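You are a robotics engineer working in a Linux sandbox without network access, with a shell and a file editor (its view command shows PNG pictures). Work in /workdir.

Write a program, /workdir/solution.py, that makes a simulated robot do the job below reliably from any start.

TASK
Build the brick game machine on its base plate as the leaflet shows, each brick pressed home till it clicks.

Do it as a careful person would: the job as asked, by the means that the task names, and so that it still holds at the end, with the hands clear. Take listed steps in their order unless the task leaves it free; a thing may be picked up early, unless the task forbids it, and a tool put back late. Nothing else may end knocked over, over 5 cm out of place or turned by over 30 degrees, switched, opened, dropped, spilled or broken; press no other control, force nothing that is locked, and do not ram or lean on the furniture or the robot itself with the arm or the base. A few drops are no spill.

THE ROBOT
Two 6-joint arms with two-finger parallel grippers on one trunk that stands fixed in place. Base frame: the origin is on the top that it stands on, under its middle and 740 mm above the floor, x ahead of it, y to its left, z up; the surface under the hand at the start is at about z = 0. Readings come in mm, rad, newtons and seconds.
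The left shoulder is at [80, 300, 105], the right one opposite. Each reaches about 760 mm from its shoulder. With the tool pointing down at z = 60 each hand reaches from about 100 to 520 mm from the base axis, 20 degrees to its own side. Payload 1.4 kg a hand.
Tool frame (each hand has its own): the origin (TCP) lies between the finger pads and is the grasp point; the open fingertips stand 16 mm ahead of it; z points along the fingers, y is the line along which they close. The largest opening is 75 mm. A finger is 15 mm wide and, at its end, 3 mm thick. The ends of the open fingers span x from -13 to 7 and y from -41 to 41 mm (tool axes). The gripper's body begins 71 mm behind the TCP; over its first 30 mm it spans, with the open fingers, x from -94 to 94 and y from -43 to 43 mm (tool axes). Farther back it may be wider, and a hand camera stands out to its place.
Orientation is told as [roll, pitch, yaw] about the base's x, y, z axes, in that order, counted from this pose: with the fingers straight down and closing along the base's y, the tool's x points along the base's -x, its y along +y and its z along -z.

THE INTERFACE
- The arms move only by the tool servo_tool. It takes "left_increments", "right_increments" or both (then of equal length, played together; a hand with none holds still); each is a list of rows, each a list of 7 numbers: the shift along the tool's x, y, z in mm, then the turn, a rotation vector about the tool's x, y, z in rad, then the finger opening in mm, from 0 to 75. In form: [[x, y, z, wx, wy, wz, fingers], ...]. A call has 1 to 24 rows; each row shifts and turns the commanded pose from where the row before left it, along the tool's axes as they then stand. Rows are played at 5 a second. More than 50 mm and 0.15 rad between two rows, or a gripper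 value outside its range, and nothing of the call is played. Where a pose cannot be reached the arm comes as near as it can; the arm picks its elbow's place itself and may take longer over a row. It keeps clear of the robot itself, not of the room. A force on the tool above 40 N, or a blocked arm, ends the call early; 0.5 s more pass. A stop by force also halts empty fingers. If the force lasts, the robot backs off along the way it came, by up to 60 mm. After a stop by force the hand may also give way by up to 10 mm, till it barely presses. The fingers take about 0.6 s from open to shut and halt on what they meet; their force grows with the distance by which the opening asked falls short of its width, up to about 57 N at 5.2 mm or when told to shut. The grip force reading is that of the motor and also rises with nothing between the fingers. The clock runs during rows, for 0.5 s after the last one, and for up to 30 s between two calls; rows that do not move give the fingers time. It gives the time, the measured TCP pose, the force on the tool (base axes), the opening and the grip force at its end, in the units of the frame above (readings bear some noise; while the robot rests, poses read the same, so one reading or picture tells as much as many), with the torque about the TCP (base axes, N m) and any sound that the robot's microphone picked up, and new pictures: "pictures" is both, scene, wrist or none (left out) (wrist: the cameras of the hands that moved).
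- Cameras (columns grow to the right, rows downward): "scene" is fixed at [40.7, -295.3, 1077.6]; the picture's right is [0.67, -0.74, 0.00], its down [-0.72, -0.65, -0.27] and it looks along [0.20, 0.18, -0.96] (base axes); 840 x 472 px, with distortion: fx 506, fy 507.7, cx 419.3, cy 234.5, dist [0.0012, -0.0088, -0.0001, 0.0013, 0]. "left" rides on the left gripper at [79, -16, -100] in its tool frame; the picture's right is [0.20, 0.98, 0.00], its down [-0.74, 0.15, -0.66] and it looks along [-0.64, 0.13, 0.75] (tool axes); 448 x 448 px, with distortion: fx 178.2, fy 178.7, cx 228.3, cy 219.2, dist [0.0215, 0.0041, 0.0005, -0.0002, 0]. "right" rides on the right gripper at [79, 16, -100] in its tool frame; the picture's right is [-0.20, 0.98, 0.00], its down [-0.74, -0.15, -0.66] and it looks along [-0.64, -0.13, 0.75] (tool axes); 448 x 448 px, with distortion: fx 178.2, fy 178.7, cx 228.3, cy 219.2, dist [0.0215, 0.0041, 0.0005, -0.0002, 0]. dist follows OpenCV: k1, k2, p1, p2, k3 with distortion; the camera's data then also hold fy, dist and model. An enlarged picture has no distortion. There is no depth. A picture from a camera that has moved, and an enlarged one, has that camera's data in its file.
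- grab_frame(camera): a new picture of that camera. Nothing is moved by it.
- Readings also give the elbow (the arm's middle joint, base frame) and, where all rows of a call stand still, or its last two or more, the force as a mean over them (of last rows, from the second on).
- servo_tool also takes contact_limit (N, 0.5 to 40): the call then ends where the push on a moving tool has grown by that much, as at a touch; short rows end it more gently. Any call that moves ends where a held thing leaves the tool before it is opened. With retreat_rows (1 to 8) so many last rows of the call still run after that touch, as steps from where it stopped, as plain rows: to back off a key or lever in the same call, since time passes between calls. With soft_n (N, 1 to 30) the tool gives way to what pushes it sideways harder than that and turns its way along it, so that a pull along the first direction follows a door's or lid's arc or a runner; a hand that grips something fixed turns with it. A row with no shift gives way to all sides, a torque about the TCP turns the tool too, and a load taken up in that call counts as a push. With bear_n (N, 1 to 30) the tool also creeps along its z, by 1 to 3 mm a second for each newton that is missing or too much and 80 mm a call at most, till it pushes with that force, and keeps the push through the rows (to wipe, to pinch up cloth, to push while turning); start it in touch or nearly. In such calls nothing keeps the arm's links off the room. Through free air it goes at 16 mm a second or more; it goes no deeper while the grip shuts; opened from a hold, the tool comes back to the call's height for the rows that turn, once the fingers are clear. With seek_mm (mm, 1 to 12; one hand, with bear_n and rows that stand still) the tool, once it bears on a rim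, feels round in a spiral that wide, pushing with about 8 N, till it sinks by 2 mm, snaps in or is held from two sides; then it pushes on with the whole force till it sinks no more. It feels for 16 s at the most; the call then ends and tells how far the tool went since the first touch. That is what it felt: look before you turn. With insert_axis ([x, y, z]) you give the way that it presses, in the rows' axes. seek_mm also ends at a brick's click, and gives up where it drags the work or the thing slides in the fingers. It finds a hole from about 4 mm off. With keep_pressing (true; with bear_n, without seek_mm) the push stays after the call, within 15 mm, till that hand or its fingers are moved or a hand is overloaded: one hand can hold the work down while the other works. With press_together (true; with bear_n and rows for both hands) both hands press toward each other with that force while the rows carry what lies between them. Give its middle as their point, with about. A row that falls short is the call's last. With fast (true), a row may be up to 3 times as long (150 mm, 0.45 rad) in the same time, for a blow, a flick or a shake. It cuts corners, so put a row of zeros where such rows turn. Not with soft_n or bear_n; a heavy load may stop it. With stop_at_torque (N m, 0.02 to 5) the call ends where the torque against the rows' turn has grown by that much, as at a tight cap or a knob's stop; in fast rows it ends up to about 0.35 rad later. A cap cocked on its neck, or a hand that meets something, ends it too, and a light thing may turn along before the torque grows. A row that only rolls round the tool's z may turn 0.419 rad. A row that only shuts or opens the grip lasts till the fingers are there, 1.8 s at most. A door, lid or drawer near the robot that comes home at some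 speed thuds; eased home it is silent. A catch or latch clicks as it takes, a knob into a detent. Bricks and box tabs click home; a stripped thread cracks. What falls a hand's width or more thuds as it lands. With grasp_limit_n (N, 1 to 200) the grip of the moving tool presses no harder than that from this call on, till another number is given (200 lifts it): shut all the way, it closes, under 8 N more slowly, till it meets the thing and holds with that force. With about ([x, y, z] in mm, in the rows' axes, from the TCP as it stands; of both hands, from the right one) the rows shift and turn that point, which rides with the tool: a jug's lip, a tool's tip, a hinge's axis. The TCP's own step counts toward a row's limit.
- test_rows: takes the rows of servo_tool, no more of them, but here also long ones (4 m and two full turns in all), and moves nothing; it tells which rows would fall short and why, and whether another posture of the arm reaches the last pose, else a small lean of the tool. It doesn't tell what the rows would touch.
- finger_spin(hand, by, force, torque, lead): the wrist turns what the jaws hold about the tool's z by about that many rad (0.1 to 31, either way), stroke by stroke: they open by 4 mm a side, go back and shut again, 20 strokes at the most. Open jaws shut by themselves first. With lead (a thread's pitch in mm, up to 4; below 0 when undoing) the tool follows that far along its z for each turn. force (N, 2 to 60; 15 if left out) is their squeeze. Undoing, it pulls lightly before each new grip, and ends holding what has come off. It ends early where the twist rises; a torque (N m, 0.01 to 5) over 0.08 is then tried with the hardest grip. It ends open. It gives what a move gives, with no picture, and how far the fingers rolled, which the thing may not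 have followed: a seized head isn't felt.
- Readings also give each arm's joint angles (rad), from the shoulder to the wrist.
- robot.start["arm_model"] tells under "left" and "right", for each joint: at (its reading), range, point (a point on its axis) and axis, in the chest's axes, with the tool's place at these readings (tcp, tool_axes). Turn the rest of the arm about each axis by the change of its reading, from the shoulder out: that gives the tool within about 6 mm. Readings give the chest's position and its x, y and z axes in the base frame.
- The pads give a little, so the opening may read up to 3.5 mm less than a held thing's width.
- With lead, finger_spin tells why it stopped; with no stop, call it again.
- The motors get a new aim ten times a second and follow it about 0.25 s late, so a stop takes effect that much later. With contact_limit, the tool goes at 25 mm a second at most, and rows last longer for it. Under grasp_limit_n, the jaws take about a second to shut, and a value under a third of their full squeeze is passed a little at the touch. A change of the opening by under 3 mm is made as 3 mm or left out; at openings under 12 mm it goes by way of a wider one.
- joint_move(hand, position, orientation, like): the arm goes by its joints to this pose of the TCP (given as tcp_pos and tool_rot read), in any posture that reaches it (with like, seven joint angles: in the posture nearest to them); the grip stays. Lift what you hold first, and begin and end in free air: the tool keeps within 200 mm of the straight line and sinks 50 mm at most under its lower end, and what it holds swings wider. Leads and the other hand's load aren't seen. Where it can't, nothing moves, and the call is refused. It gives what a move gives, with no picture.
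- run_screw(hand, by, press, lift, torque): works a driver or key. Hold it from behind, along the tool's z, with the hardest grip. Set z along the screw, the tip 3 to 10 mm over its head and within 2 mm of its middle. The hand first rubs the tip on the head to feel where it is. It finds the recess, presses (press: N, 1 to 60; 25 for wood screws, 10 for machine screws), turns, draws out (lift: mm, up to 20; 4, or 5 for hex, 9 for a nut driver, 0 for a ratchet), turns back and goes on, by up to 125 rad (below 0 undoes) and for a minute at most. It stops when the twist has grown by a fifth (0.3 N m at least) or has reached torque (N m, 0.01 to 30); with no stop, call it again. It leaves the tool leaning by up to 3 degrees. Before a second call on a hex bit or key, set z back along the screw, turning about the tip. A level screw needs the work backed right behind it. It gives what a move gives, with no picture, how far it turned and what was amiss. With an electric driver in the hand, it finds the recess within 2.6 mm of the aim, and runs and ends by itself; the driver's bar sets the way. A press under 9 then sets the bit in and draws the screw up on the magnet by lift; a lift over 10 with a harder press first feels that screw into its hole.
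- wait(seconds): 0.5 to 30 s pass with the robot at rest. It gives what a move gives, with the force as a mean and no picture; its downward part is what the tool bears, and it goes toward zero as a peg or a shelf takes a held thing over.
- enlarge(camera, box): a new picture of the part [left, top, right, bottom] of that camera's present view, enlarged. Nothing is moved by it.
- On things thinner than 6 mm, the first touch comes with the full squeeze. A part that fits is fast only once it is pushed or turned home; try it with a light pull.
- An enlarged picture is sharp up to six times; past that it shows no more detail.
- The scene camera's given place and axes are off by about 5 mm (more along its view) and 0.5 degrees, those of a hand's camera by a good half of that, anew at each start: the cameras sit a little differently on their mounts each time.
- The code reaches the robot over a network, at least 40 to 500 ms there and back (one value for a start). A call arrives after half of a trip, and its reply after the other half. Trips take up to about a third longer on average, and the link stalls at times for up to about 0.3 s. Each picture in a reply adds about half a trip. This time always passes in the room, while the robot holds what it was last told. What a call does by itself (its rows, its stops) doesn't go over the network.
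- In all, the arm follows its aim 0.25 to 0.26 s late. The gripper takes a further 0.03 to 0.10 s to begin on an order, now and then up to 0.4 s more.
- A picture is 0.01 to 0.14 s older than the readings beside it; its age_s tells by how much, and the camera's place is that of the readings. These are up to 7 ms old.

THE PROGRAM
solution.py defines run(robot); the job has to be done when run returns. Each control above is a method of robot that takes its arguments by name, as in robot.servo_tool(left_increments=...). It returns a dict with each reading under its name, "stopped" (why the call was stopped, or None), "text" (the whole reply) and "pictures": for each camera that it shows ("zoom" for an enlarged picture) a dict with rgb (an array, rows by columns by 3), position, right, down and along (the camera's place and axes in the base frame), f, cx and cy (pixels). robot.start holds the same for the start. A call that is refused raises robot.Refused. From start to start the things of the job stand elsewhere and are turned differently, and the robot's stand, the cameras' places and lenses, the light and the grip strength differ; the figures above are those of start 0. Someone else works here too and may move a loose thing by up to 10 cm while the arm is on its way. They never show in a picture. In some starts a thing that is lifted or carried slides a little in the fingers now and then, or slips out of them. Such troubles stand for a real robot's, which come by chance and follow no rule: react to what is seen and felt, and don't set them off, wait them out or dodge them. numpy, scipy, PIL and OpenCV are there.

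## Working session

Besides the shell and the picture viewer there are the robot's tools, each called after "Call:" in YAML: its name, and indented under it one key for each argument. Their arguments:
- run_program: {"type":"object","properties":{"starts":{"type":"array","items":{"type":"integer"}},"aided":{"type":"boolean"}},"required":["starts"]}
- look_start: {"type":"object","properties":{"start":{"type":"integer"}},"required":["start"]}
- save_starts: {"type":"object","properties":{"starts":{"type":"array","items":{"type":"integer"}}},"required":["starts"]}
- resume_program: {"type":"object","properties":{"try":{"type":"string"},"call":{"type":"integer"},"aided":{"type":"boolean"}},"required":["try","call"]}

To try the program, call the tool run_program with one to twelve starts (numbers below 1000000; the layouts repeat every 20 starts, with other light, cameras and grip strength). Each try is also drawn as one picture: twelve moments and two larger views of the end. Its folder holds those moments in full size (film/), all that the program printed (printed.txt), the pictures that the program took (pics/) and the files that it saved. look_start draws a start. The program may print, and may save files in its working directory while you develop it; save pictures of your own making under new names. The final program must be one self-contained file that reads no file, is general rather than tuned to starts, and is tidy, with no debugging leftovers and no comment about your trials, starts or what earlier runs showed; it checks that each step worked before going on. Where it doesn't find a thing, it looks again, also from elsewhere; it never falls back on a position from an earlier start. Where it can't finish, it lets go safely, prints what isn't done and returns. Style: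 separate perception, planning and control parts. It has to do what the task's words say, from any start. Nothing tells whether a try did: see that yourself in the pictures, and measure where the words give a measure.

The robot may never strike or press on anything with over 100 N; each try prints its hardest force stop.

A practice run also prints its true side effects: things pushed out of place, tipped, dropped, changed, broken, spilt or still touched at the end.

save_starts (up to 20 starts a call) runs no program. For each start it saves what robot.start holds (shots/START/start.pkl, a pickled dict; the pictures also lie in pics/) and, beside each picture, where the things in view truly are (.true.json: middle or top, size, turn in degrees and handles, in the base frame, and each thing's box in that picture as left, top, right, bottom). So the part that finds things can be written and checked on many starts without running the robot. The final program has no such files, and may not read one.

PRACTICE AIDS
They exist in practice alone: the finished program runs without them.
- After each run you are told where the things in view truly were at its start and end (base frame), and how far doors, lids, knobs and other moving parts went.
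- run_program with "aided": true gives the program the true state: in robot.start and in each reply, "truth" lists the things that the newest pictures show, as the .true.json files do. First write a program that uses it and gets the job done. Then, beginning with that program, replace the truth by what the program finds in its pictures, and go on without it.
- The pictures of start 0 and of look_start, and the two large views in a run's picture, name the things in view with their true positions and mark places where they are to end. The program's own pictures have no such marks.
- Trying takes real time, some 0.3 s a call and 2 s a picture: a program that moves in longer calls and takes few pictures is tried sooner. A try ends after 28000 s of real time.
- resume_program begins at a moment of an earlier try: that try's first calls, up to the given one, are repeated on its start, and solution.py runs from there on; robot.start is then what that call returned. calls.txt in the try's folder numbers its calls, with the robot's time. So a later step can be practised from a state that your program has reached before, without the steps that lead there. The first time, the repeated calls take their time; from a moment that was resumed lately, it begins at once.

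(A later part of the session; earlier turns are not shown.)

```bash
cd /workdir && cat src/55_grasps.py
```

```text
# =============================================================================
# Planning: grasps, and the way of each piece from the table to its place
# =============================================================================

STANDOFF = 42.0
SET_DOWN_COST = 6.0


@dataclass(eq=False)
class Grasp:
    tool: np.ndarray  # in the piece's frame
    width: float
    facing: int       # the side of the piece that the camera is on
    pitch: float      # lean of the tool about the line along which the fingers close
    on_studs: bool = False
    skew: tuple = (0, 0, 0)  # the turn that the closing fingers will give the piece

    @property
    def across(self):
        """The piece's axis between the faces that are gripped."""
        return rot(self.skew).T @ self.tool[:3, 1]

    @property
    def opening(self):
        """For the approach. A grasp of the studs begins with the fingertips on the piece's top."""
        return self.width + 4.4 if self.on_studs else min(FULL_OPENING, self.width + 14 + 22 * norm(self.skew))

    @property
    def release(self):
        return self.width + (2.5 if self.on_studs else 6)


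def facings(kind):
    """Index, yaw and gripped width for each side that a piece can be taken from."""
    count = 16 if kind.form == "round" else 4
    for index in range(count):
        if index % 2 or kind.form != "slope":
            yield index, 2 * np.pi * index / count, 2 * kind.half[1 - index % 2]


def tip_corners(tool):
    return apply(tool, [(x, 0, TIP) for x in (FINGER_SECTIONS[0][1], 6.5)])


def engaged_studs(part):
    """The studs that the part is pressed onto, in its own frame."""
    studs = apply(inverse(part.frame), np.concatenate([apply(other.frame, other.kind.studs) for other in LEAFLET]))
    return studs[(np.abs(studs) < [*part.kind.half, 1]).all(1)]


@functools.cache
def building_grasps(part):
    """Grasps from above whose pads lie over the middle of the studs that take the part."""
    kind, middle = part.kind, engaged_studs(part).mean(0)
    loads = [middle, -middle] if norm(middle) > 1 else [middle]
    grasps = []
    for (facing, yaw, width), pitch, load in itertools.product(facings(kind), np.arange(-0.75, 0.5, 0.15), loads):
        holds = [(width, 5, 8.5, False) if kind.height == BRICK_HEIGHT else (width, 2, 1.5, False)]
        if len(kind.studs) == 2 and facing % 2 and abs(pitch) < 0.35:
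            holds.append((PITCH + 2 * STUD_RADIUS, 1.5, kind.height + 0.6, True))
        for gripped, pad, lowest, on_studs in holds:
            tool = tool_pose(load, yaw, pitch)
            tool = tool @ shift([-0.5, -load @ tool[:3, 1], pad - TIP])
            tool[2, 3] += lowest - tip_corners(tool)[:, 2].min()
            grasps.append(Grasp(tool, gripped, facing, pitch, on_studs))
    return grasps


@functools.cache
def moving_grasps(kind):
    """Grasps from all around, with the fingertips short of the faces that the piece may lie on."""
    inner = Solid(box([*-kind.half, 0], [*kind.half, kind.height])).planes
    inner[:, 3] += np.where(np.abs(inner[:, 2]) > 0.5, 1.0 if kind.height == PLATE_HEIGHT else 6.0, 4.0)
    grasps = []
    for (facing, yaw, width), pitch in itertools.product(facings(kind), np.radians(np.arange(-180, 180, 10))):
        tool = tool_pose(kind.centre, yaw, pitch) @ shift([-0.5, 0, 4 - TIP])
        ahead = inner[inner[:, :3] @ tool[:3, 2] > 0.3]
        excess = (tip_corners(tool) @ ahead[:, :3].T + ahead[:, 3]) / (ahead[:, :3] @ tool[:3, 2])
        grasps.append(Grasp(tool @ shift(-Z * max(0, excess.max())), width, facing, pitch))
    return grasps


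def skewed(grasps, piece):
    """For a piece in a tight place: the narrow grasps, turned a little about the vertical."""
    middle = shift(piece.kind.centre)
    return [replace(grasp, tool=middle @ turn(skew) @ inverse(middle) @ grasp.tool, skew=skew)
            for grasp in grasps if grasp.width < 40 for skew in np.outer([-0.35, -0.18, 0.18, 0.35], piece.frame[2, :3])]


def away_from_neighbours(part, others):
    """The level way, in the model's axes, that leads from the part away from those beside it."""
    def blocked(way):
        points = apply(part.frame, part.kind.studs * (X + Y) + PLATE_HEIGHT / 4 * Z) + way * PITCH * 0.6
        return any((other.kind.solid.distance(apply(inverse(other.frame), points)) < 0).any() for other in others)

    return sum((-way for way in (X, Y, -X, -Y) if blocked(way)), ORIGIN)


def filled(parts, point):
    return any(part.kind.solid.distance(apply(inverse(part.frame), point)) < 0.5 for part in parts)


def juts_out(part):
    """Whether there is air below the studs that take the part, so that a hard push would pry its bearer off."""
    foot = apply(part.frame, engaged_studs(part)[0])
    return not all(filled(LEAFLET, foot - depth * Z) for depth in np.arange(1, foot[2], PLATE_HEIGHT))


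def rising_forces(part):
    """A light touch, then small steps from where the part's studs may go in up to what they can need."""
    count = len(engaged_studs(part))
    most = min(7 + 5 * count, 6 + 3.5 * count if juts_out(part) else HARDEST_PRESS)
    return [3.5, *np.arange(max(2 * count + 1, 5), most - 0.5, 1 + count / 2), most]


@dataclass(eq=False)
class PressingSpot:
    part: Part
    top: np.ndarray  # in the model's frame
    forces: np.ndarray


def pressing_spots(parts):
    """Where fingertips can press the parts home, the newest first and each one's middle before its ends."""
    for part in parts[:0:-1]:
        studs = engaged_studs(part)
        if juts_out(part):
            groups, forces = studs[:, None], np.arange(3, 10, 1.5)
        else:
            groups = [studs] + [studs[studs[:, 0] * way > 0] for way in (-1, 1)]
            forces = np.arange(4, min(14 + 3.5 * len(studs), HARDEST_PRESS + 1), 5)
        for group in groups:
            top = apply(part.frame, group.mean(0) + (part.kind.height + STUD_HEIGHT) * Z)
            if not filled(parts, top):
                yield PressingSpot(part, top, forces)


def free_places(arms, world, without=None):
    """Level places with room around them: one that both arms reach, and one before each arm."""
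    things = [thing for thing in world.things if thing is not without]
    places = np.concatenate([table_cells(side, 0, 380) for side in HANDS.values()])
    places[:, 2] = world.board.height(places)
    places = places[(np.abs(world.board.inside(places)) > 52) & (places[:, 0] < world.board.high[0])]
    room = Blocks([each for thing in things for each in thing.blocks] + stand_blocks(arms)).distances(places)
    merit = np.minimum(room, 85) + 0.4 * np.minimum(norm(places - world.model.frame[:3, 3]), 190) - 1000 * (room < 45)
    strain = [0.3 * np.maximum(np.abs(norm(places - arm.chain.base) - 340) - 60, 0) for arm in arms]
    return places[sorted({(merit - each).argmax() for each in (np.max(strain, 0), *strain)})]


def spots_at(places, rests):
    return [shift(place + rest.height * Z) @ turn(Z * angle) @ rest.frame
            for rest in rests for place in places for angle in np.arange(12) * np.pi / 6]


def spots_as_held(arms, world, arm):
    """Where the piece in this arm's hand could be laid, the least change of posture first."""
    def change(spot):
        q = arm.calibration.solve(spot @ inverse(arm.held.frame))
        return np.inf if q is None else norm(q - arm.q) + 3 * (1 - spot[2, 2])

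    return sorted(spots_at(free_places(arms, world), arm.held.shape.all_rests), key=change)


@dataclass
class Move:
    """Take a piece, then build it in or, if a spot is given, set it down there."""
    cost: float
    piece: Thing
    arm: object
    grasp: Grasp
    spot: np.ndarray = None


class Planner:
    """Plans for one part of the leaflet in the world as it now stands."""

    def __init__(self, arms, world, part, handicaps):
        self.arms, self.world, self.part, self.kind, self.handicaps = arms, world, part, part.kind, handicaps
        self.exact = {arm: Space(arm, arms, world, world.things) for arm in arms}
        self.building_cost = functools.cache(self._building_cost)

    def seat(self, arm, tool_in_piece, release, lenient=False):
        """Cost and pose of the best of the equal ways to seat a piece that is held like this."""
        slack = LEAST_SLACK - 0.03 * lenient
        space, load = self.exact[arm], engaged_studs(self.part).mean(0)
        best = np.inf, None
        for target in equal_poses(self.kind, self.part.frame):
            tool = self.world.model.frame @ target @ tool_in_piece
            point = apply(inverse(target @ tool_in_piece) @ self.part.frame, load)
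            off_load = abs((apply(tool, point) - apply(tool, (TIP - 4) * Z)) @ np.cross(Z, tool[:3, 1]))
            q = space.posture(tool, slack)
            if off_load > 6.5 or q is None or space.posture(shift(30 * Z) @ tool, slack) is None:
                continue
            aim = pressing_aim(arm.chain, q, point, HARDEST_PRESS)
            gap = space.clearance(q, release)
            if arm.chain.slack(aim) > slack - 0.04 and gap > -0.9 * lenient:
                cost = (norm(arm.chain.jacobian(q, point)[2, 3:]) / 60) ** 2 + 2 / (1 + gap) + off_load / 4
                flat_view = max(0, 0.55 - unit(arm.calibration.mount[:3, 3] - point) @ tool[2, :3])
                best = min(best, (cost + 0.15 / arm.chain.slack(q) + 30 * flat_view, target), key=lambda option: option[0])
        return best

    def _building_cost(self, arm, grasp):
        return self.seat(arm, grasp.tool, grasp.release)[0] + 3 * grasp.on_studs + (grasp.width > 40)

    def _holds(self, spaces, frame, grasps):
        """The cost of each arm and grasp that can take a piece lying at this pose."""
        costs = {}
        for space, grasp in itertools.product(spaces, grasps):
            tool = frame @ grasp.tool
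            if tool[2, 2] > -0.5 or abs(tool[2, 1]) > 0.47 or grasp.on_studs and frame[2, 2] < 0.995:
                continue
            if self.kind.form == "round" and abs(tool[2, 1]) > 0.2:
                continue
            q, above = space.posture(tool), space.posture(shift(STANDOFF * Z) @ tool)
            if q is None or above is None or space.clearance(q, grasp.opening) < -3:
                continue
            gap = space.clearance(space.arm.calibration.solve(shift(3 * Z) @ tool), grasp.opening)
            if gap > 0.5 and space.clearance(above, grasp.opening) > 3:
                costs[space.arm, grasp] = (4 * (1 + tool[2, 2]) + 6 / (1 + gap) + 0.1 / space.arm.chain.slack(q)
                                           + 8 * norm(grasp.skew) + self.handicaps[space.arm, grasp.facing])
        return costs

    def _direct(self, spaces, piece):
        holds = self._holds(spaces, piece.frame, building_grasps(self.part))
        moves = [Move(cost + self.building_cost(*hold), piece, *hold) for hold, cost in holds.items()]
        return min(moves, key=lambda move: move.cost, default=Move(np.inf, piece, None, None))

    def _by_way_of_table(self, spaces, piece, limit):
        """The first move of the cheapest series that sets the piece down, up to three times, until it can be built in."""
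        def link(source, target):
            options = [(cost + other_cost + 20 * wrap(grasp.pitch - other.pitch) ** 2, arm, grasp)
                       for (arm, grasp), cost in source.items() for (other_arm, other), other_cost in target.items()
                       if arm is other_arm and grasp.facing == other.facing and abs(wrap(grasp.pitch - other.pitch)) < 0.36]
            return min(options, key=lambda option: option[0], default=(np.inf, None, None))

        def first_move(holds, goals):
            moves = [Move(cost + to_go + SET_DOWN_COST, piece, arm, grasp, spot)
                     for to_go, spot, there in goals for cost, arm, grasp in [link(holds, there)]]
            return min(moves, key=lambda move: move.cost, default=Move(np.inf, piece, None, None))

        places, grasps = free_places(self.arms, self.world, piece), moving_grasps(self.kind)
        start = self._holds(spaces, piece.frame, grasps + skewed(grasps, piece))
        goals = [(self._direct(spaces, Thing(piece.shape, spot)).cost, spot) for spot in spots_at(places, piece.shape.rests[:1])]
        goals = [(cost, spot, self._holds(spaces, spot, grasps)) for cost, spot in goals if cost < limit]
        best = first_move(start, goals)
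        if start and best.cost == limit == np.inf:
            stops = [(spot, self._holds(spaces, spot, grasps)) for spot in spots_at(places, piece.shape.all_rests)]
            for _ in range(2):
                if best.cost == np.inf:
                    goals = [(first_move(holds, goals).cost, spot, holds) for spot, holds in stops]
                    best = first_move(start, goals)
        return best

    def next_move(self):
        """The best move with any of the pieces of the part's kind, or None."""
        spaces = {piece: [Space(arm, self.arms, self.world, [t for t in self.world.things if t is not piece], 2.0)
                          for arm in self.arms] for piece in self.world.pieces if piece.kind is self.kind}
        moves = sorted((self._direct(spaces[piece], piece) for piece in spaces), key=lambda move: move.cost)
        for move in moves:
            if move.cost > SET_DOWN_COST + 7:
                detour = self._by_way_of_table(spaces[move.piece], move.piece, move.cost - SET_DOWN_COST)
                move = min(move, detour, key=lambda option: option.cost)
            if move.cost < np.inf:
                return move
        return None


def best_heading(arms, world):
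    """The base plate's pose, of its four equal ones, in which the parts are easiest to seat."""
    def effort(frame):
        total = 0
        for count, part in enumerate(LEAFLET[1:], 1):
            planner = Planner(arms, World(world.board, Thing(model_shape(LEAFLET[:count]), frame)), part, None)
            grasps = [grasp for grasp in building_grasps(part) if grasp.facing < 4 and -0.7 < grasp.pitch < 0.2]
            costs = [min(planner.building_cost(arm, grasp) for grasp in grasps) for arm in arms]
            total += min(*costs, 100) + 0.3 * min(max(costs), 10)
        return total - 8 * frame[0, 1]

    return min(equal_poses(BASE_PLATE, world.model.frame), key=effort)
```

```bash
cd /workdir && cat src/50_space.py src/37_track.py
```

```text
# =============================================================================
# Planning: free space, routes and viewpoints
# =============================================================================

PARKED = np.array([0, -0.55, 1.55, 1.4, np.pi / 2, 0])
DRAWN_BACK = np.array([-0.25, 1.6, 1.4, np.pi / 2])
HIGHEST_PIECE = 40.0
LEAST_WIDTH = 430.0
LEAST_SLACK = 0.07
HARDEST_PRESS = 34.0
SURVEY_BOXES = [(left, 0, left + 216, 216) for left in (0, 116, 232)]


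def pressing_aim(chain, q, point, force):
    """The joint aims that make a point of the tool press straight down."""
    return q - chain.jacobian(q, point)[2] * force / JOINT_STIFFNESS


def table_cells(side, near, far):
    """Places in front of the robot that lie between near and far to one side."""
    cells = np.array([(x, side * y, 10.0) for x in range(50, 560, 20) for y in np.arange(near, far, 20)]).reshape(-1, 3)
    feet = (cells[:, 0] < 125) & (np.abs(np.abs(cells[:, 1]) - 300) < 115)
    return cells[~feet & (norm(cells) > 85)]


@functools.cache
def hand_balls(opening, side):
    """Balls (x, y, z, radius) in the tool frame that cover fingers, gripper, camera and wrist."""
    levels, backs, thicknesses = np.array(FINGER_SECTIONS)[::-1].T
    balls = []
    for z in (16, 13, 9, 4, -2, -9, -18, -29, -42, -52):
        back, thickness = np.interp(z, levels, backs), np.interp(z, levels, thicknesses)
        balls += [(x, way * (opening / 2 + y), z, (TIP - z) / 20)
                  for x in np.linspace(back, 6.5, 3 if z > 0 else 6) for y in (0, thickness) for way in (-1, 1)]
    balls += [(x, y, z, 12) for x in (-86, -58, -30, -2) for y in (-36, -12, 12, 36) for z in (-70, -95)]
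    balls += [(-44, 0, z, radius) for z, radius in ((-125, 36), (-166, 46), (-205, 46))]
    balls += [(85, -16 * side, -107, 19), (55, -12 * side, -120, 12), (25, -8 * side, -130, 14)]
    return np.array(balls, float)


def link_balls(chain, q):
    """Balls that cover elbow and forearm; the forearm's tube starts beside the elbow's axis."""
    (_, shoulder, elbow, wrist, *_), axes, _ = chain.skeleton(q)
    corner = wrist - rot(-axes[1] * chain.crook) @ (wrist - elbow) * np.cos(chain.crook)
    return np.c_[[(shoulder + 2 * elbow) / 3, elbow, *np.linspace(corner, wrist, 5)], [42, 55, 48, 38, 38, 38, 50]]


def link_block(start, end, across, radius):
    along = unit(end - start)
    return block(pose(np.c_[np.cross(across, along), across, along], start),
                 [-radius, -radius, 0], [radius, radius, norm(end - start)])


def arm_blocks(chain, q):
    """Upper arm, forearm and hand."""
    points, axes, tool = chain.skeleton(q)
    return [link_block(points[1], points[2], axes[1], 40), link_block(points[2], points[3], axes[1], 40),
            block(tool, [-100, -70, -260], [105, 70, 20])]


def stand_blocks(arms):
    """The camera pole and the arms' feet, amply."""
    blocks = [block(pose(), [-52, -52, 0], [52, 52, 45]), block(pose(), [-150, -40, 0], [35, 40, 900])]
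    for arm in arms:
        foot = shift(arm.chain.base * (X + Y))
        blocks += [block(foot, [-38, -102, 0], [38, 102, 10]), block(foot, [-38, -38, 0], [38, 38, 60]),
                   block(foot, [-52, -52, 60], [56, 52, 140])]
    return blocks


def stand_gaps(chain, points):
    """How far the points lie outside of the margin that the robot keeps from its feet, shoulders and pole."""
    def beyond(*excesses):
        return np.sqrt(sum(np.maximum(excess, 0) ** 2 for excess in excesses))

    x, y, z = points.T
    ahead, aside = np.abs(x - chain.base[0]), np.abs(np.abs(y) - abs(chain.base[1]))
    return np.min([beyond(ahead - 38, aside - 102, z - 10) - 16, beyond(np.hypot(ahead, aside) - 38, z - 130) - 20,
                   beyond(np.hypot(x, y) - 40, z - 30) - 17, beyond(x + 0.1 * z, np.abs(y)) - 30,
                   beyond(x, np.abs(y) - 200, z - 90) - 20], 0)


def upper_arm_gaps(shoulder, elbow, points):
    along = np.clip((points - shoulder) @ (elbow - shoulder) / norm(elbow - shoulder) ** 2, 0, 1)
    return norm(points - shoulder - np.outer(along, elbow - shoulder)) - 34


def room_blocks(world):
    """Table, board, and bounds that keep the hands off the leaflet and the walls."""
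    far, board = 2000, world.board
    if board is None:
        blocks = [block(pose(), [-far] * 3, [far, far, HIGHEST_PIECE])]
        foot, half_width, right, left = [480, 0, 0], far, -LEAST_WIDTH, LEAST_WIDTH
    else:
        blocks = [block(pose(), [-far] * 3, [far, far, 0]), block(pose(), [*board.low, -far], [*board.high, BOARD_HEIGHT])]
        foot, half_width = [board.high[0] + 30, (board.low[1] + board.high[1]) / 2, 0], 235
        right, left = min(board.low[1] - 140, -LEAST_WIDTH), max(board.high[1] + 140, LEAST_WIDTH)
    leaflet = block(shift(foot) @ turn(0.25 * Y), [0, -half_width, 0], [far, half_width, far])
    return blocks + [leaflet, block(pose(), [foot[0] + 130, -far, 0], [far] * 3),
                     block(pose(), [-far, left, 0], [far] * 3), block(pose(), [-far] * 3, [far, right, far])]


class Blocks:
    """Boxes, stacked for quick measuring."""

    def __init__(self, blocks):
        frames = np.array([frame for frame, _ in blocks])
        self.axes, self.halves = frames[:, :3, :3], np.array([half for _, half in blocks])[:, None]
        self.middles = frames[:, None, :3, 3] @ self.axes

    def distances(self, points):
        beyond = np.abs(points @ self.axes - self.middles) - self.halves
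        outside = np.maximum(beyond, 0)
        deepest = np.maximum(np.maximum(beyond[..., 0], beyond[..., 1]), beyond[..., 2])
        return (np.sqrt(np.einsum("bni,bni->bn", outside, outside)) + np.minimum(deepest, 0)).min(0)

    def clearance(self, frame, balls):
        return (self.distances(apply(frame, balls[:, :3])) - balls[:, 3]).min()


class Space:
    """The room that one arm has among the given things, which are widened by a margin."""

    def __init__(self, arm, arms, world, things, margin=0.0):
        self.arm = arm
        blocks = room_blocks(world) + [each for thing in things for each in thing.blocks]
        blocks = [(frame, half + margin * (1 - np.abs(frame[2, :3]))) for frame, half in blocks]
        for other in arms:
            if other is not arm:
                blocks += arm_blocks(other.chain, PARKED)
        self.blocks = Blocks(blocks)

    def posture(self, tool, slack=LEAST_SLACK):
        q = self.arm.calibration.solve(tool)
        return q if self.arm.chain.slack(q) >= slack else None

    def clearance(self, q, opening, load=np.zeros((0, 3))):
        """The least gap around the hand and the points of its load."""
        balls = np.r_[hand_balls(round(opening), self.arm.side), np.c_[load, np.zeros(len(load))]]
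        links = link_balls(self.arm.chain, q)
        return min(self.blocks.clearance(self.arm.calibration.tool(q), balls), self.blocks.clearance(pose(), links),
                   (stand_gaps(self.arm.chain, links[2:, :3]) - links[2:, 3]).min(), self.own_clearance(q, opening))

    def own_clearance(self, q, opening):
        """The least gap between the hand and the robot itself."""
        (_, shoulder, elbow, *_), _, tool = self.arm.chain.skeleton(q)
        balls = hand_balls(round(opening), self.arm.side)
        points = apply(tool, balls[:, :3])
        return (np.minimum(stand_gaps(self.arm.chain, points), upper_arm_gaps(shoulder, elbow, points)) - balls[:, 3]).min()

    def route(self, start, goal, opening, load=np.zeros((0, 3))):
        """Postures that lead from start to goal, over things or drawn back where need be."""
        def detours(q):
            lifted = [q + lift * np.array([0, -1, 0.3, 0, 0, 0]) for lift in (0.12, 0.3)]
            drawn_back = np.r_[q[0], DRAWN_BACK, q[5]]
            return [[], lifted[:1], lifted[1:], [drawn_back], [lifted[0], drawn_back]]

        def travel(path):
            return np.r_[0, np.cumsum(norm(np.diff(path, axis=0) * [350, 350, 300, 220, 170, 100]))]

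        def shortfall(path):
            marks = travel(path)
            for gone in np.arange(8, marks[-1], 16):
                q = np.array([np.interp(gone, marks, column) for column in path.T])
                wanted = min(22, first + 0.15 * gone, last + 0.15 * (marks[-1] - gone)) - 2
                yield wanted - self.clearance(q, opening, load)

        first, last = (self.clearance(q, opening, load) for q in (start, goal))
        paths = [np.array([start, *out, *back[::-1], goal]) for out in detours(start) for back in detours(goal)]
        for path in sorted(paths, key=lambda path: travel(path)[-1]):
            if all(missing <= 0 for missing in shortfall(path)):
                return list(path[1:])
        return list(min(paths, key=lambda path: sum(max(missing, 0) for missing in shortfall(path)))[1:])

    def viewpoints(self, centre, distance, asides=(0, 0.55, -0.55)):
        """Postures that show a point in the free half of the hand's picture, the steepest view first."""
        mount = self.arm.calibration.mount
        bearing = np.arctan2(*(centre - self.arm.chain.base)[1::-1])
        tools = [tool_pose(ORIGIN, bearing, lean, sway) @ turn(Z * roll) for lean in np.arange(-1.0, 0.45, 0.2)
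                 for sway in np.arange(-0.6, 0.65, 0.2) for roll in np.arange(-2.4, 2.5, 0.6)]
        for aside in asides:
            sight = mount[:3, :3] @ unit(np.array([aside, -0.52, 1]))
            for tool in sorted(tools, key=lambda tool: tool[2, :3] @ sight):
                tool[:3, 3] = centre - tool[:3, :3] @ (mount[:3, 3] + distance * sight)
                q = self.posture(tool) if tool[2, :3] @ sight < -0.5 else None
                if q is not None and self.clearance(q, FULL_OPENING) > 20:
                    yield q

    def cover(self, cells, variant=0):
        """Few postures, each with a box of the hand's picture, that together show the cells from above."""
        arm, lens, random = self.arm, Picture(self.arm.lens, pose()), np.random.default_rng(variant)
        room = Solid(box([-58, -58, 0], [58, 58, 140])).moved(shift(arm.chain.base * (X + Y)))
        fingers = [solid.moved(inverse(arm.calibration.mount)) for solid in finger_solids(FULL_OPENING, 2)]
        shots = []
        for q in random.uniform([-1.3, -0.7, 1.0, 1.2, 0.8, -1.9], [1.7, 0.4, 2.1, 1.45, 2.35, 1.9], (1800, 6)):
            if arm.chain.forward(q)[2, 3] < 110 or self.clearance(q, FULL_OPENING) < 20:
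                continue
            camera = arm.calibration.tool(q) @ arm.calibration.mount
            seen, eye = apply(inverse(camera), cells), camera[:3, 3]
            good = (norm(seen) < 450) & (eye[2] > 0.72 * norm(seen)) & ~room.blocks(cells, eye, 0)
            for finger in fingers:
                good &= ~finger.blocks(seen, ORIGIN, 12)
            pixels, margin = lens.project(seen), 36 * lens.f / np.maximum(seen[:, 2:], 1)
            shots += [(q, area, good & ((pixels - margin > area[:2]) & (pixels + margin < area[2:])).all(1))
                      for area in SURVEY_BOXES]
        shown, chosen = np.array([shot[2] for shot in shots]), []
        while shown.sum(1).max() > 1:
            best = shown.sum(1).argmax()
            chosen.append(shots[best][:2])
            shown = shown[:, ~shown[best]]
        return sorted(chosen, key=lambda shot: (shot[0][5] > 0, shot[0][0] * np.sign(shot[0][5])))

    def diverse_viewpoints(self, centre, count, distances):
        """Views of a point from postures that differ as much as they can, the steepest view first."""
        options = []
        for distance in distances:
            if len(options) < 5 * count:
                options += itertools.islice(self.viewpoints(centre, distance, (-0.2, 0.2)), 50 * count)
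        options, chosen = np.array(options), options[:1]
        while len(chosen) < min(count, len(options)):
            chosen.append(options[norm((options[:, None] - chosen) * [2, 2, 2, 2, 2, 1]).min(1).argmax()])
        return chosen

    def release_pose(self, held, opening, spots):
        """The tool's pose that lays the held piece on the first spot it can, tipped as little as need be."""
        for spot, tip in itertools.product(spots, sorted(np.arange(-0.4, 0.41, 0.1), key=abs)):
            tool = spot @ inverse(held.frame) @ shift(held.centre) @ turn(tip * Y) @ shift(-held.centre)
            tool[2, 3] += apply(spot, held.shape.extremes)[:, 2].min() - apply(tool, held.extremes)[:, 2].min()
            q = self.posture(tool, 0.05)
            if q is not None and self.posture(shift(30 * Z) @ tool, 0.05) is not None and self.clearance(q, opening) > -2:
                return tool
        return None

    def fingertip_pose(self, point, along):
        """The tool's pose to press down on a point of a row of studs with the shut fingers, or None."""
        options = []
        for yaw, pitch, roll in itertools.product(np.arange(4) * np.pi / 2, np.arange(-0.8, 0.65, 0.2), (0, -0.4, 0.4)):
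            tool = tool_pose(ORIGIN, along + yaw, pitch, roll)
            tip = np.array([np.clip(-30 * pitch, FINGER_SECTIONS[0][1], 6.5), 0, TIP])
            tool[:3, 3] = point - apply(tool, tip)
            q, above = self.posture(tool), self.posture(shift(20 * Z) @ tool)
            if q is None or above is None or self.arm.chain.slack(pressing_aim(self.arm.chain, q, tip, HARDEST_PRESS)) < 0.03:
                continue
            if self.clearance(self.arm.calibration.solve(shift(4 * Z) @ tool), 0) > 2:
                options.append((norm(self.arm.chain.jacobian(q, tip)[2, 3:]) + 60 * (yaw % np.pi > 1) + 50 * abs(pitch), tool))
        return min(options, key=lambda option: option[0], default=(0, None))[1]


# =============================================================================
# Perception: keeping track of things
# =============================================================================

SURE = 0.7
GOOD_FIT = 0.5
FAIR_FIT = 0.4


def pieces_in(view, board, obstacles, kinds=KIT):
    """The loose pieces in a view that have the colour of one of the kinds."""
    finder = Finder(view.picture(), board, obstacles)
    one_of_each_colour = {kind.colour: kind for kind in kinds}.values()
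    return [thing for kind in one_of_each_colour for thing in finder.find(lookalikes(kind))]


def equal_poses(kind, frame):
    count = min(kind.symmetry, 16)
    return [frame @ turn(Z * 2 * np.pi * index / count) for index in range(count)]


def nearest_equal(kind, frame, like):
    """The pose that looks the same as the given one and is turned most like the other."""
    angle = heading(inverse(frame) @ like)
    return frame @ turn(Z * (angle - wrap(angle, 2 * np.pi / kind.symmetry) * (kind.form != "round")))


def refit(picture, thing, covariance, in_front=()):
    """The thing as the picture shows it near its last pose; other things may screen it."""
    to_camera = inverse(picture.frame)
    screens = picture.screens + [solid.moved(to_camera @ other.frame) for other in in_front for solid in other.shape.screens]
    fit = Fitter(picture, thing.shape.outline, screens).fit(to_camera @ thing.frame, covariance)
    frame = picture.frame @ fit.frame
    return Thing(thing.shape, nearest_equal(thing.kind, frame, thing.frame), fit.score)


def refit_model(picture, model, about, widely, in_front=()):
    """The model near its last pose. A wide search also tries it a stud aside, as rows of studs look alike."""
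    covariance = spread(1.5, [0.005, 0.005, 0.012], about)
    seen = refit(picture, model, covariance * (12 if widely else 1), in_front)
    while widely:
        others = [refit(picture, Thing(model.shape, seen.frame @ shift(PITCH * way)), covariance / 9, in_front)
                  for way in (X, Y, -X, -Y)]
        best = max(others, key=lambda thing: thing.score)
        if best.score < seen.score + 0.02:
            break
        seen = best
    return seen


def part_as_seen(picture, model, part):
    """The piece at or near a part's place on the model, or None; and whether it is in place."""
    piece, rest = Thing(piece_shape(part.kind), model.frame @ part.frame), Thing(model.shape.minus([part]), model.frame)
    seen = refit(picture, piece, spread(0.4, 0.005), [rest])
    if seen.score < GOOD_FIT + 0.1:
        perched = refit(picture, Thing(piece.shape, shift(STUD_HEIGHT * Z) @ piece.frame), spread([3, 3, 1], 0.08), [rest])
        if perched.score > max(seen.score + 0.15, GOOD_FIT):
            return perched, False
    return (seen, True) if seen.score > FAIR_FIT else (None, False)


class Ranging:
    """A held piece's distance from the camera. One picture shows it poorly, so it is averaged, or felt."""

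    def __init__(self, eye):
        self.eye, self.sights, self.felt = eye, [], None

    @property
    def distance(self):
        return self.felt or np.mean(norm(self.sights))

    def steadied(self, held):
        """The newly seen pose, slid along the line of sight. A piece that has slipped is measured afresh."""
        sight = held.centre - self.eye
        if self.sights and norm(np.cross(unit(sight), self.sights[0])) > 1.5:
            self.sights, self.felt = [], None
        self.sights.append(sight)
        return shift(unit(sight) * self.distance - sight) @ held.frame

    def lower_by(self, height, up):
        self.felt = self.distance - height / (unit(self.sights[-1]) @ up)
```

```bash
cd /workdir && ls runs | tail -30 && cat tmp/xlib.py tmp/x.py && cat tmp/lg.sh tmp/lp.sh tmp/show.py tmp/sm.py && python3 tmp/sm.py 031
```

```text
027_start200
027_start201
027_start202
027_start203
027_start205
027_start206
027_start207
027_start208
027_start209
027_start211
027_start213
027_start217
028_start0
029_start0
029_start200
029_start217
030_start14
030_start4
031_start220
031_start222
031_start223
031_start224
031_start225
031_start226
031_start230
031_start231
031_start233
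031_start234
031_start236
031_start237

import pickle,time,traceback,builtins
np.set_printoptions(precision=2,suppress=True,linewidth=220)
LOGF=open('dev.txt','w');REC=dict(pulses=[],views=[],fits=[]);NOW=dict(t=0,call=0,pic=0)
def log(*a): builtins.print(f"[{NOW['t']:.0f} c{NOW['call']} v{len(REC['views'])-1}]",*a,file=LOGF,flush=True)
def print(*a):
    log('PRINT',*a)
    if not str(a[0]).startswith(('Step','Not done: the','Setback')): builtins.print(f"{NOW['t']:.0f}",*a)
class Spy:
    def __init__(s,r):
        s.r=r;s.start=dict(r.start)
        if RESUME: s.start['pictures']=pickle.load(open(f'/workdir/runs/{RESUME[0]}/rec.pkl','rb'))['start']['pictures']
        s.Refused=r.Refused
    def __getattr__(s,n):
        def f(**k):
            if NOW['t']>LIMIT: raise KeyboardInterrupt
            x=getattr(s.r,n)(**k);NOW['call']+=1;NOW['t']=x.get('t',NOW['t'])
            if x.get('heard'): log('HEARD',x['heard'],'|',[f.name for f in traceback.extract_stack() if f.name not in ('_','f','play')][-2:])
            elif 'heard' in x['text']: log('LOSTSOUND',n,x['text'][-200:])
            if x.get('stopped'): log('STOPPED',x['stopped'],[l for l in x['text'].split('\n') if not l.startswith(('left','right','chest','t:'))])
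            if 'out of reach' in x['text']: log('SHORT',[l for l in x['text'].split('\n') if 'out of reach' in l],[f.name for f in traceback.extract_stack() if f.name not in ('_','f','play')][-3:])
            return x
        return f
def wrapm(owner,name):
    def deco(w):
        old=getattr(owner,name) if owner else globals()[name]
        def f(*a,**k): return w(old,*a,**k)
        setattr(owner,name,f) if owner else globals().__setitem__(name,f)
    return deco
DEG=np.array([1,1,1,57.3,57.3,57.3])
def desc(t): return f"{t.kind.name} {t.centre.round()} y{np.degrees(heading(t.frame)):.0f} t{np.degrees(np.arccos(np.clip(t.frame[2,2],-1,1))):.0f} s{t.score:.2f}"
@wrapm(Arm,'take')
def _(o,a,area):
    v=o(a,area);d=dict(v.data);d['rgb']=cv2.imencode('.jpg',d['rgb'],[cv2.IMWRITE_JPEG_QUALITY,97,cv2.IMWRITE_JPEG_SAMPLING_FACTOR,cv2.IMWRITE_JPEG_SAMPLING_FACTOR_444])[1]
    w=JOB[0].world
    REC['views'].append(dict(data=d,hand=a.hand,q=v.q,camera=v.camera,mount=a.calibration.mount,opening=v.opening,board=w.board and w.board.low,model=w.model and (w.model.frame.copy(),len(w.model.shape.parts))));return v
@wrapm(Arm,'nudge')
def _(o,a,e,J):
    q=a.q.copy();K=(a.bands.copy(),a.stiction.copy());aims=[];p=a.play
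    a.play=lambda A,*r:(aims.append(np.array(A)),p(A,*r))
    try:o(a,e,J)
    finally:del a.play
    REC['pulses'].append((a.hand,q,aims[0]-q,a.q-q,K,e))
@wrapm(None,'refit')
def _(o,p,t,c,f=()):
    r=o(p,t,c,f);REC['fits'].append((len(REC['views'])-1,t.kind.name,len(t.shape.parts),t.frame.copy(),c,r.frame.copy(),r.score,[x.extremes for x in f]));return r
@wrapm(None,'pieces_in')
def _(o,v,*a):
    r=o(v,*a)
    if JOB[0].world.pieces:log('  found',[desc(t) for t in r if t.score>.4])
    return r
@wrapm(None,'mount_from_fingertips')
def _(o,v):
    r=o(v);log('mount',round(r[1],2));return r
@wrapm(Job,'prepare')
def _(o,j):
    r=o(j);log('board',j.world.board.low,'offsets',[a.calibration.offsets*1e3 for a in j.arms])
    for t in j.world.things:log('  ',desc(t))
    return r
@wrapm(None,'pick_up')
def _(o,s,m):
    log(f'PICK #{LEAFLET.index(JOB[0].missing[0])}',desc(m.piece),m.arm.hand,f'cost {m.cost:.1f} facing {m.grasp.facing} pitch {m.grasp.pitch:.2f} studs {m.grasp.on_studs} skew {norm(m.grasp.skew):.2f}',None if m.spot is None else m.spot[:3,3].round());snap()
    o(s,m);log('  held',m.arm.opening,f'{m.arm.held.score:.2f}',twist_between(inverse(m.grasp.tool),m.arm.held.frame)*DEG)
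@wrapm(None,'close_in')
def _(o,a,p,g,m):
    n=len(REC['pulses']);o(a,p,g,m);log('  grasp err',twist_between(p.frame@g.tool,a.tool)*DEG,'pulses',len(REC['pulses'])-n,f"s{REC['fits'][-1][6]:.2f}")
@wrapm(Seating,'observe')
def _(o,s,*a):
    o(s,*a);log('    ',[f.name for f in traceback.extract_stack() if f.name not in ('_','f','clicks')][-1][:5],getattr(s.arm,'asked',0),'miss',s.miss*DEG,f'{s.arm.held.score:.2f} {s.model.score:.2f}','F',s.arm.force,'W',s.seat[:3,3].round(1),(s.model.frame[2,:2]*57).round(1),f'd{norm(s.ranging.sights[-1])-s.ranging.distance:.1f}');s.arm.asked=0
@wrapm(Seating,'run')
def _(o,s):
    r=o(s);log('SEATED',s.part.kind.name);return r
@wrapm(None,'press_with_fingertips')
def _(o,s,p):
    n=len(s.sounds);o(s,p);log('FINGERTIP',p.part.kind.name,p.top.round(),'click' in s.sounds[n:])
@wrapm(Arm,'press')
def _(o,a,p,f,*t):
    o(a,p,f,*t);a.asked=f
    if not a.held: log('     tip',f,'F',a.force,apply(inverse(JOB[0].world.model.frame)@a.tool,p).round(1))
@wrapm(Seating,'let_go')
def _(o,s):
    s.observe();o(s)
    if DEVLOOK: s.arm.look(s.model.extremes)
@wrapm(Job,'prepare')
def _(o,j):
    if RESUME is None: return o(j)
    R=pickle.load(open(f'/workdir/runs/{RESUME[0]}/rec.pkl','rb'));restore(j,R['snaps'][RESUME[1]]);NOW['call']=RESUME[1];return True
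for _n in ('look_around','search_table','find_model','inspect_model'):
    @wrapm(Station,_n)
    def _(o,*a,_n=_n):
        log(_n);return o(*a)
JOB=[];SNAPS={}
@wrapm(Job,'__init__')
def _(o,j,r): o(j,r);JOB.append(j)
def snap():
    j=JOB[0];w=j.world
    SNAPS[NOW['call']]=pickle.loads(pickle.dumps(dict(arms=[dict(aim=a.aim,push=a.push,bands=a.bands,stiction=a.stiction,fingers=a.fingers,given_mount=a.given_mount,mount=a.calibration.mount,offsets=a.calibration.offsets,q=a.q) for a in j.arms],board=w.board.low,model=(w.model.frame,len(w.model.shape.parts)),pieces=[(p.kind.name,p.frame) for p in w.pieces])))
def restore(j,S):
    for a,d in zip(j.arms,S['arms']):
        d=dict(d);a.calibration.mount=d.pop('mount');a.calibration.offsets=d.pop('offsets');a.__dict__.update(d)
    w=j.world;w.board=Board(S['board'],S['board']+BOARD_SIZE);w.model=Thing(model_shape(LEAFLET[:S['model'][1]]),S['model'][0]);K={k.name:k for k in KIT}
    w.pieces=[Thing(piece_shape(K[n]),f,.8) for n,f in S['pieces']]
@wrapm(None,'run')
def _(o,robot):
    try: o(Spy(robot))
    except KeyboardInterrupt: print('LIMIT')
    except Exception: print(traceback.format_exc()[-900:])
    finally:
        builtins.print('built',17-len(JOB[0].missing),'t',round(NOW['t']),'cpu',round(time.process_time()));REC['snaps']=SNAPS;REC['start']=robot.start;pickle.dump(REC,open('rec.pkl','wb'))
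LIMIT=2200;RESUME=None;DEVLOOK=False
# lg.sh RUN_START PART : log lines of that part
f=$(ls -d runs/${1%_*}*_start${1#*_} | tail -1)/dev.txt
awk -v p="#$2 " '/PICK/{on=index($0,p)>0} on' $f | sed -e 's/  */ /g' -e 's/\[ /[/g' -e 's/ miss//' | cut -c1-${3:-150}
# lp.sh RUN_START PART : pick line + last landing look + pushes
sh tmp/lg.sh $1 $2 400 | awk '/ land /{l=$0;next} /found|grasp err|appro|PRINT Step/{next} {if(l!=""){print l;l=""} print}' | sed -e 's/^\[[0-9]* //' -e 's/ W \[[^]]*\]//' -e 's/ d-\?[0-9.]*$//' -e "s/ | \['/ /;s/', '/ /;s/'\]//" -e 's/PICK #[0-9]* [a-z0-9 ]*/PICK /' | cut -c1-${3:-110}
exec(open('/workdir/tmp/dev.py').read())
KN={k.name:k for k in KIT}
def rec(r): return pickle.load(open(glob.glob(f'/workdir/runs/*{r}/rec.pkl')[-1] if '_' in r else sorted(glob.glob(f'/workdir/runs/*_start{r}/rec.pkl'))[-1],'rb'))
def picture(v):
    d=dict(v['data']);d['rgb']=cv2.imdecode(d['rgb'],1)
    return Picture(d,v['camera'],[s.moved(inverse(v['mount'])) for s in finger_solids(v['opening'])])
def shape_of(f): return piece_shape(KN[f[1]]) if f[1] in KN else model_shape(LEAFLET[:f[2]])
if __name__=='__main__':
    ims=[];k=1.5 if len(sys.argv)<4 else 1 if len(sys.argv)<6 else .7
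    for a in sys.argv[1:]:
        r,i=a.split(':');R=rec(r);raw=i.endswith('r');i=int(i.rstrip('r'));p=picture(R['views'][i]);I=inverse(p.frame)
        F={f[1]:f for f in sorted(R['fits'],key=lambda f:f[6]) if f[0]==i and not raw}
        ims.append(draw(p,[(shape_of(f).outline,I@f[5],p.screens+[Solid(x).moved(I) for x in f[7]],(0,255,0) if f[1] in KN else (0,0,255)) for f in F.values()],k))
    sheet(ims,min(3 if k>.9 else 4,len(ims)))
import sys,glob,re
# compact story of each try: #part L/R (>relay) number=looks while landing, p=press look, C=click, X=pop, F=fingertip
SH={'does not lie':'lie','fell short':'short','lost from sight':'sight','fingers closed':'closed','not where it was':'moved','was not found':'nofind','cannot be seated':'noseat','askew':'askew','not heard to click':'noclick','held thing left':'DROP','force on the tool':'FORCE'}
for f in sorted(sum((glob.glob(f'/workdir/runs/{a}*/dev.txt') for a in sys.argv[1:]),[])):
    o=f.split('/')[-2][:3]+'_'+f.split('start')[-1][:-8]+':'
    for l in open(f):
        if not l.startswith('['):continue
        t=l.split()[0][1:]
        if 'PICK' in l: o+=' '+re.search(r'#\d+',l)[0][1:]+('L' if ' left ' in l else 'R')+('' if l.strip().endswith('None') else '>')
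        elif 'HEARD' in l: o+=l.split('HEARD ')[1].split('|')[0].strip().replace('click','C').replace('pop','X').replace(', ','')
        elif 'LOSTSOUND' in l:o+='?!'
        elif ' land ' in l and 'miss' in l:o+='~'
        elif ' push ' in l and 'miss' in l:o+='p'
        elif 'FINGERTIP' in l:o+='F' if 'True' in l else 'f!'
        elif 'PRINT' in l and 'Step' not in l and 'is not built' not in l:o+='{'+next((v for k,v in SH.items() if k in l),l.split('PRINT ')[1].strip().replace('Setback: ','').replace('the ','')[:30])+'}'
        elif l.strip().endswith(('look_around','search_table','find_model','inspect_model')):o+='('+l.split()[-1][:4]+')'
    o=re.sub('~+',lambda m:str(len(m[0])),o)
    o=re.sub(r' (\d+[LR])\dp*Cp(?= |$)',' .',o);o=re.sub(r'\. (?=\.)','.',o)
    o=re.sub(r'(.{6,}?)\1{2,}',lambda m:f'{m[1]}x{len(m[0])//len(m[1])}',o)
    print(o,'T',t)
031_220: 1R6pppppCF 2R{short}x7 2R6pppCF . 4R(look){lie} 4R5pppp3pppp3ppppp4pppppp2pppppp11pppppppCF 5R5ppppC 6R>{short} 6R>{closed} 6R> 6R{fingers did not come into line} . 7R5pppCF 8L> 8R4ppppCF . 10R6ppppCF(sear) 11R4ppppCF 12R{fingers did not come into line} 12R5ppppCFXf!CXFCXFCXFf!f!f!(insp) 13R> 13R> 13R> 13R4pCpf!f! 14R{LIMIT} T 2201
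031_222: 1R4pppCF 2R4ppppCF . 4R9pppp2pppp2ppppp7ppppppCF 5R4ppppCF . 7L7ppppXf!CFf!CF(insp) 8L6ppppCF . 10R5ppppCF(sear) 11R4ppppCF 12R5pppCpf! 13R5pp5pppCFf! 14R4ppppCF . 16R4pppppCF 17L>(look){lie} 17L> 17R4ppCp(insp) T 1644
031_223: . 2L(look){lie} ..... 7L{fingers did not come into line} 7L3ppppCF .. 10R7pppp8pppp4ppppppCF 11R4pppp3ppppCF 12L>{closed}{DROP} 12L>(look){lie} 12L> 12R6ppppCFf! 13L4pp5pCpf! .. 16L7pppp42ppppppthud{moved}(find)(insp){The purple 1x4 brick is not in}(look)f!f!f!f!f!(insp)(sear)(look){LIMIT} T 2205
031_224: 1R5pppCF 2R5ppppCF 3L> . 4R7ppppCF 5R{short} 5R3ppppCF 6R{right arm was stopped: stopped} 6R{short} 6R{short} 6R>{short} 6R>{short} 6Rx6{short}{Giving up: too many tries have} T 838
031_225: . 2L5ppppCF 3L4ppppCF . 5L11pppCp 6L{fingers did not come into line} 6L5ppppCF 7L4ppppCF 8L4pppppC . 10L11ppppCF . 12L> 12L4ppXp4ppppCFf!CF(insp) 13L4pp3pppCFf! 14R7ppppCF 15R3ppppppppCF 16R29pppppppp{moved}(find)XCXCthud{nofind}(find){nofind}(find){nofind}{moved}(find)x5{LIMIT} T 2202
031_226:{FORCE} 1R4ppppppCF .. 4R6ppppCF 5R3ppppCF 6R5pppppCF 7L5ppppCF 8L> 8R4ppppCF 9R> 9R5ppppCF 10R(look){lie} 10R5ppppCF 11R6pppp2ppppCF 12L>{closed} 12L>{DROP}(look) 12R> 12R{fingers did not come into line} 12R4ppppCFf! 13R>{closed} 13R>{closed} 13R> 13L>{DROP}(look) 13L>{closed} 13L>(look){lie} 13L> 13R3pCpf! 14R5ppppCF 15R8ppppCF 16L> 16R5ppppppppCF 17R4ppppCF(insp) T 2127
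031_230: 1R4ppppCF .... 6R>{lie} 6R> 6R> 6L>{lie} .. 8L> . 9R5ppppCF 10R4ppppCF 11R6ppppCF 12R{fingers did not come into line}x3 12R4ppppf!f!f!x3(insp) 13R8pp3pCpf!f! 14R2ppppCFf!f!f!f!f! 15R4pppppppCpf! 16R4pppppCFf!{LIMIT} T 2200
031_231: 1L5ppppCF 2L5ppppCF 3L6ppppCF 4R(look){lie} .. 6R> . 7L4ppppCF 8L{moved}(find)(insp) 8R5ppppCF . 10L8pppp143{purple 1x4 brick does not go o} . 11R5ppppCF 12R>{closed} 12L>{FORCE} 12L> 12R5ppCpf! 13R5ppCpf! 14R5ppp5ppppCF 15R6ppppCF 16R16pppp8ppppppppCF 17L>{LIMIT} T 2201
031_233: .. 3L5ppppC 4L4pppp6ppCp 5R> . 6R> 6R11X33pppppppCFf!f!CF(insp) . 8L> 8R(look){lie} 8R6ppppCF 9R> . 10L4pppp7pppp5pppCp(sear)x3 11R> 11L7pppp4ppppppCp 12L5ppppCFXCF(insp) 13L5pp7ppp5ppppCFf! 14L12ppCp 15R6ppppCF 16R> 16L5pppp5ppppCF 17L>{lie} 17L5ppCp(insp) T 1984
031_234: 1R6ppppCF 2R5ppppCF 3R5ppppCF 4R5pppp3pppp2pppppCF 5R{fingers did not come into line} 5R3ppppCF 6R> 6R> 6R{fingers did not come into line}x3 6L> 6R3pppppCF 7R3pppppCF 8R4pppCF 9R> 9R7ppppCF 10R7pppp5pppp6ppppp5pppppp13ppppppppCF(sear)(sear) . 12R>{short} 12R>{lie}(sear) 12R>{LIMIT} T 2201
031_236: 1L4ppppCF 2L5ppppCF . 4R8ppppppppCF 5R5pppppCF 6R> 6R>{lie} . 7L3ppppCF 8L5ppppCF 9R4ppppppCF 10R8pppp9ppppCF 11R7pppppCF 12L>{closed} 12L>{closed} 12R>(look){lie} 12L{fingers did not come into line} 12L4pppp3pppCpf! 13L>{FORCE} 13L>{closed} 13L>{short} 13R>{short} 13R> 13R> 13L3ppCpf! 14R4ppppCF 15R5ppppCF 16R>{short}x13 16R>{LIMIT} T 2208
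031_237: 1R6ppppCF 2R6ppppCF 3L>(look){lie} 3R{lie} 3L> 3R5ppppCF 4R5pppp5ppCp 5R3ppppCF 6R6ppppf!f!f!f!f!f!(insp) 7L> 7R6ppppCFf!f!f!f!f! 8L> 8L> 8R3ppppCFf!f!f!f!f! 9R3ppppCFf!f! 10R5pppppCFf!f!f!f!f! 11R4pppppCFf!f!f!f!f! 12R7ppCpf!f! 13R> 13L>{lie} 13R5pp6pppCf!f! 14R5ppCp{LIMIT} T 2201
```

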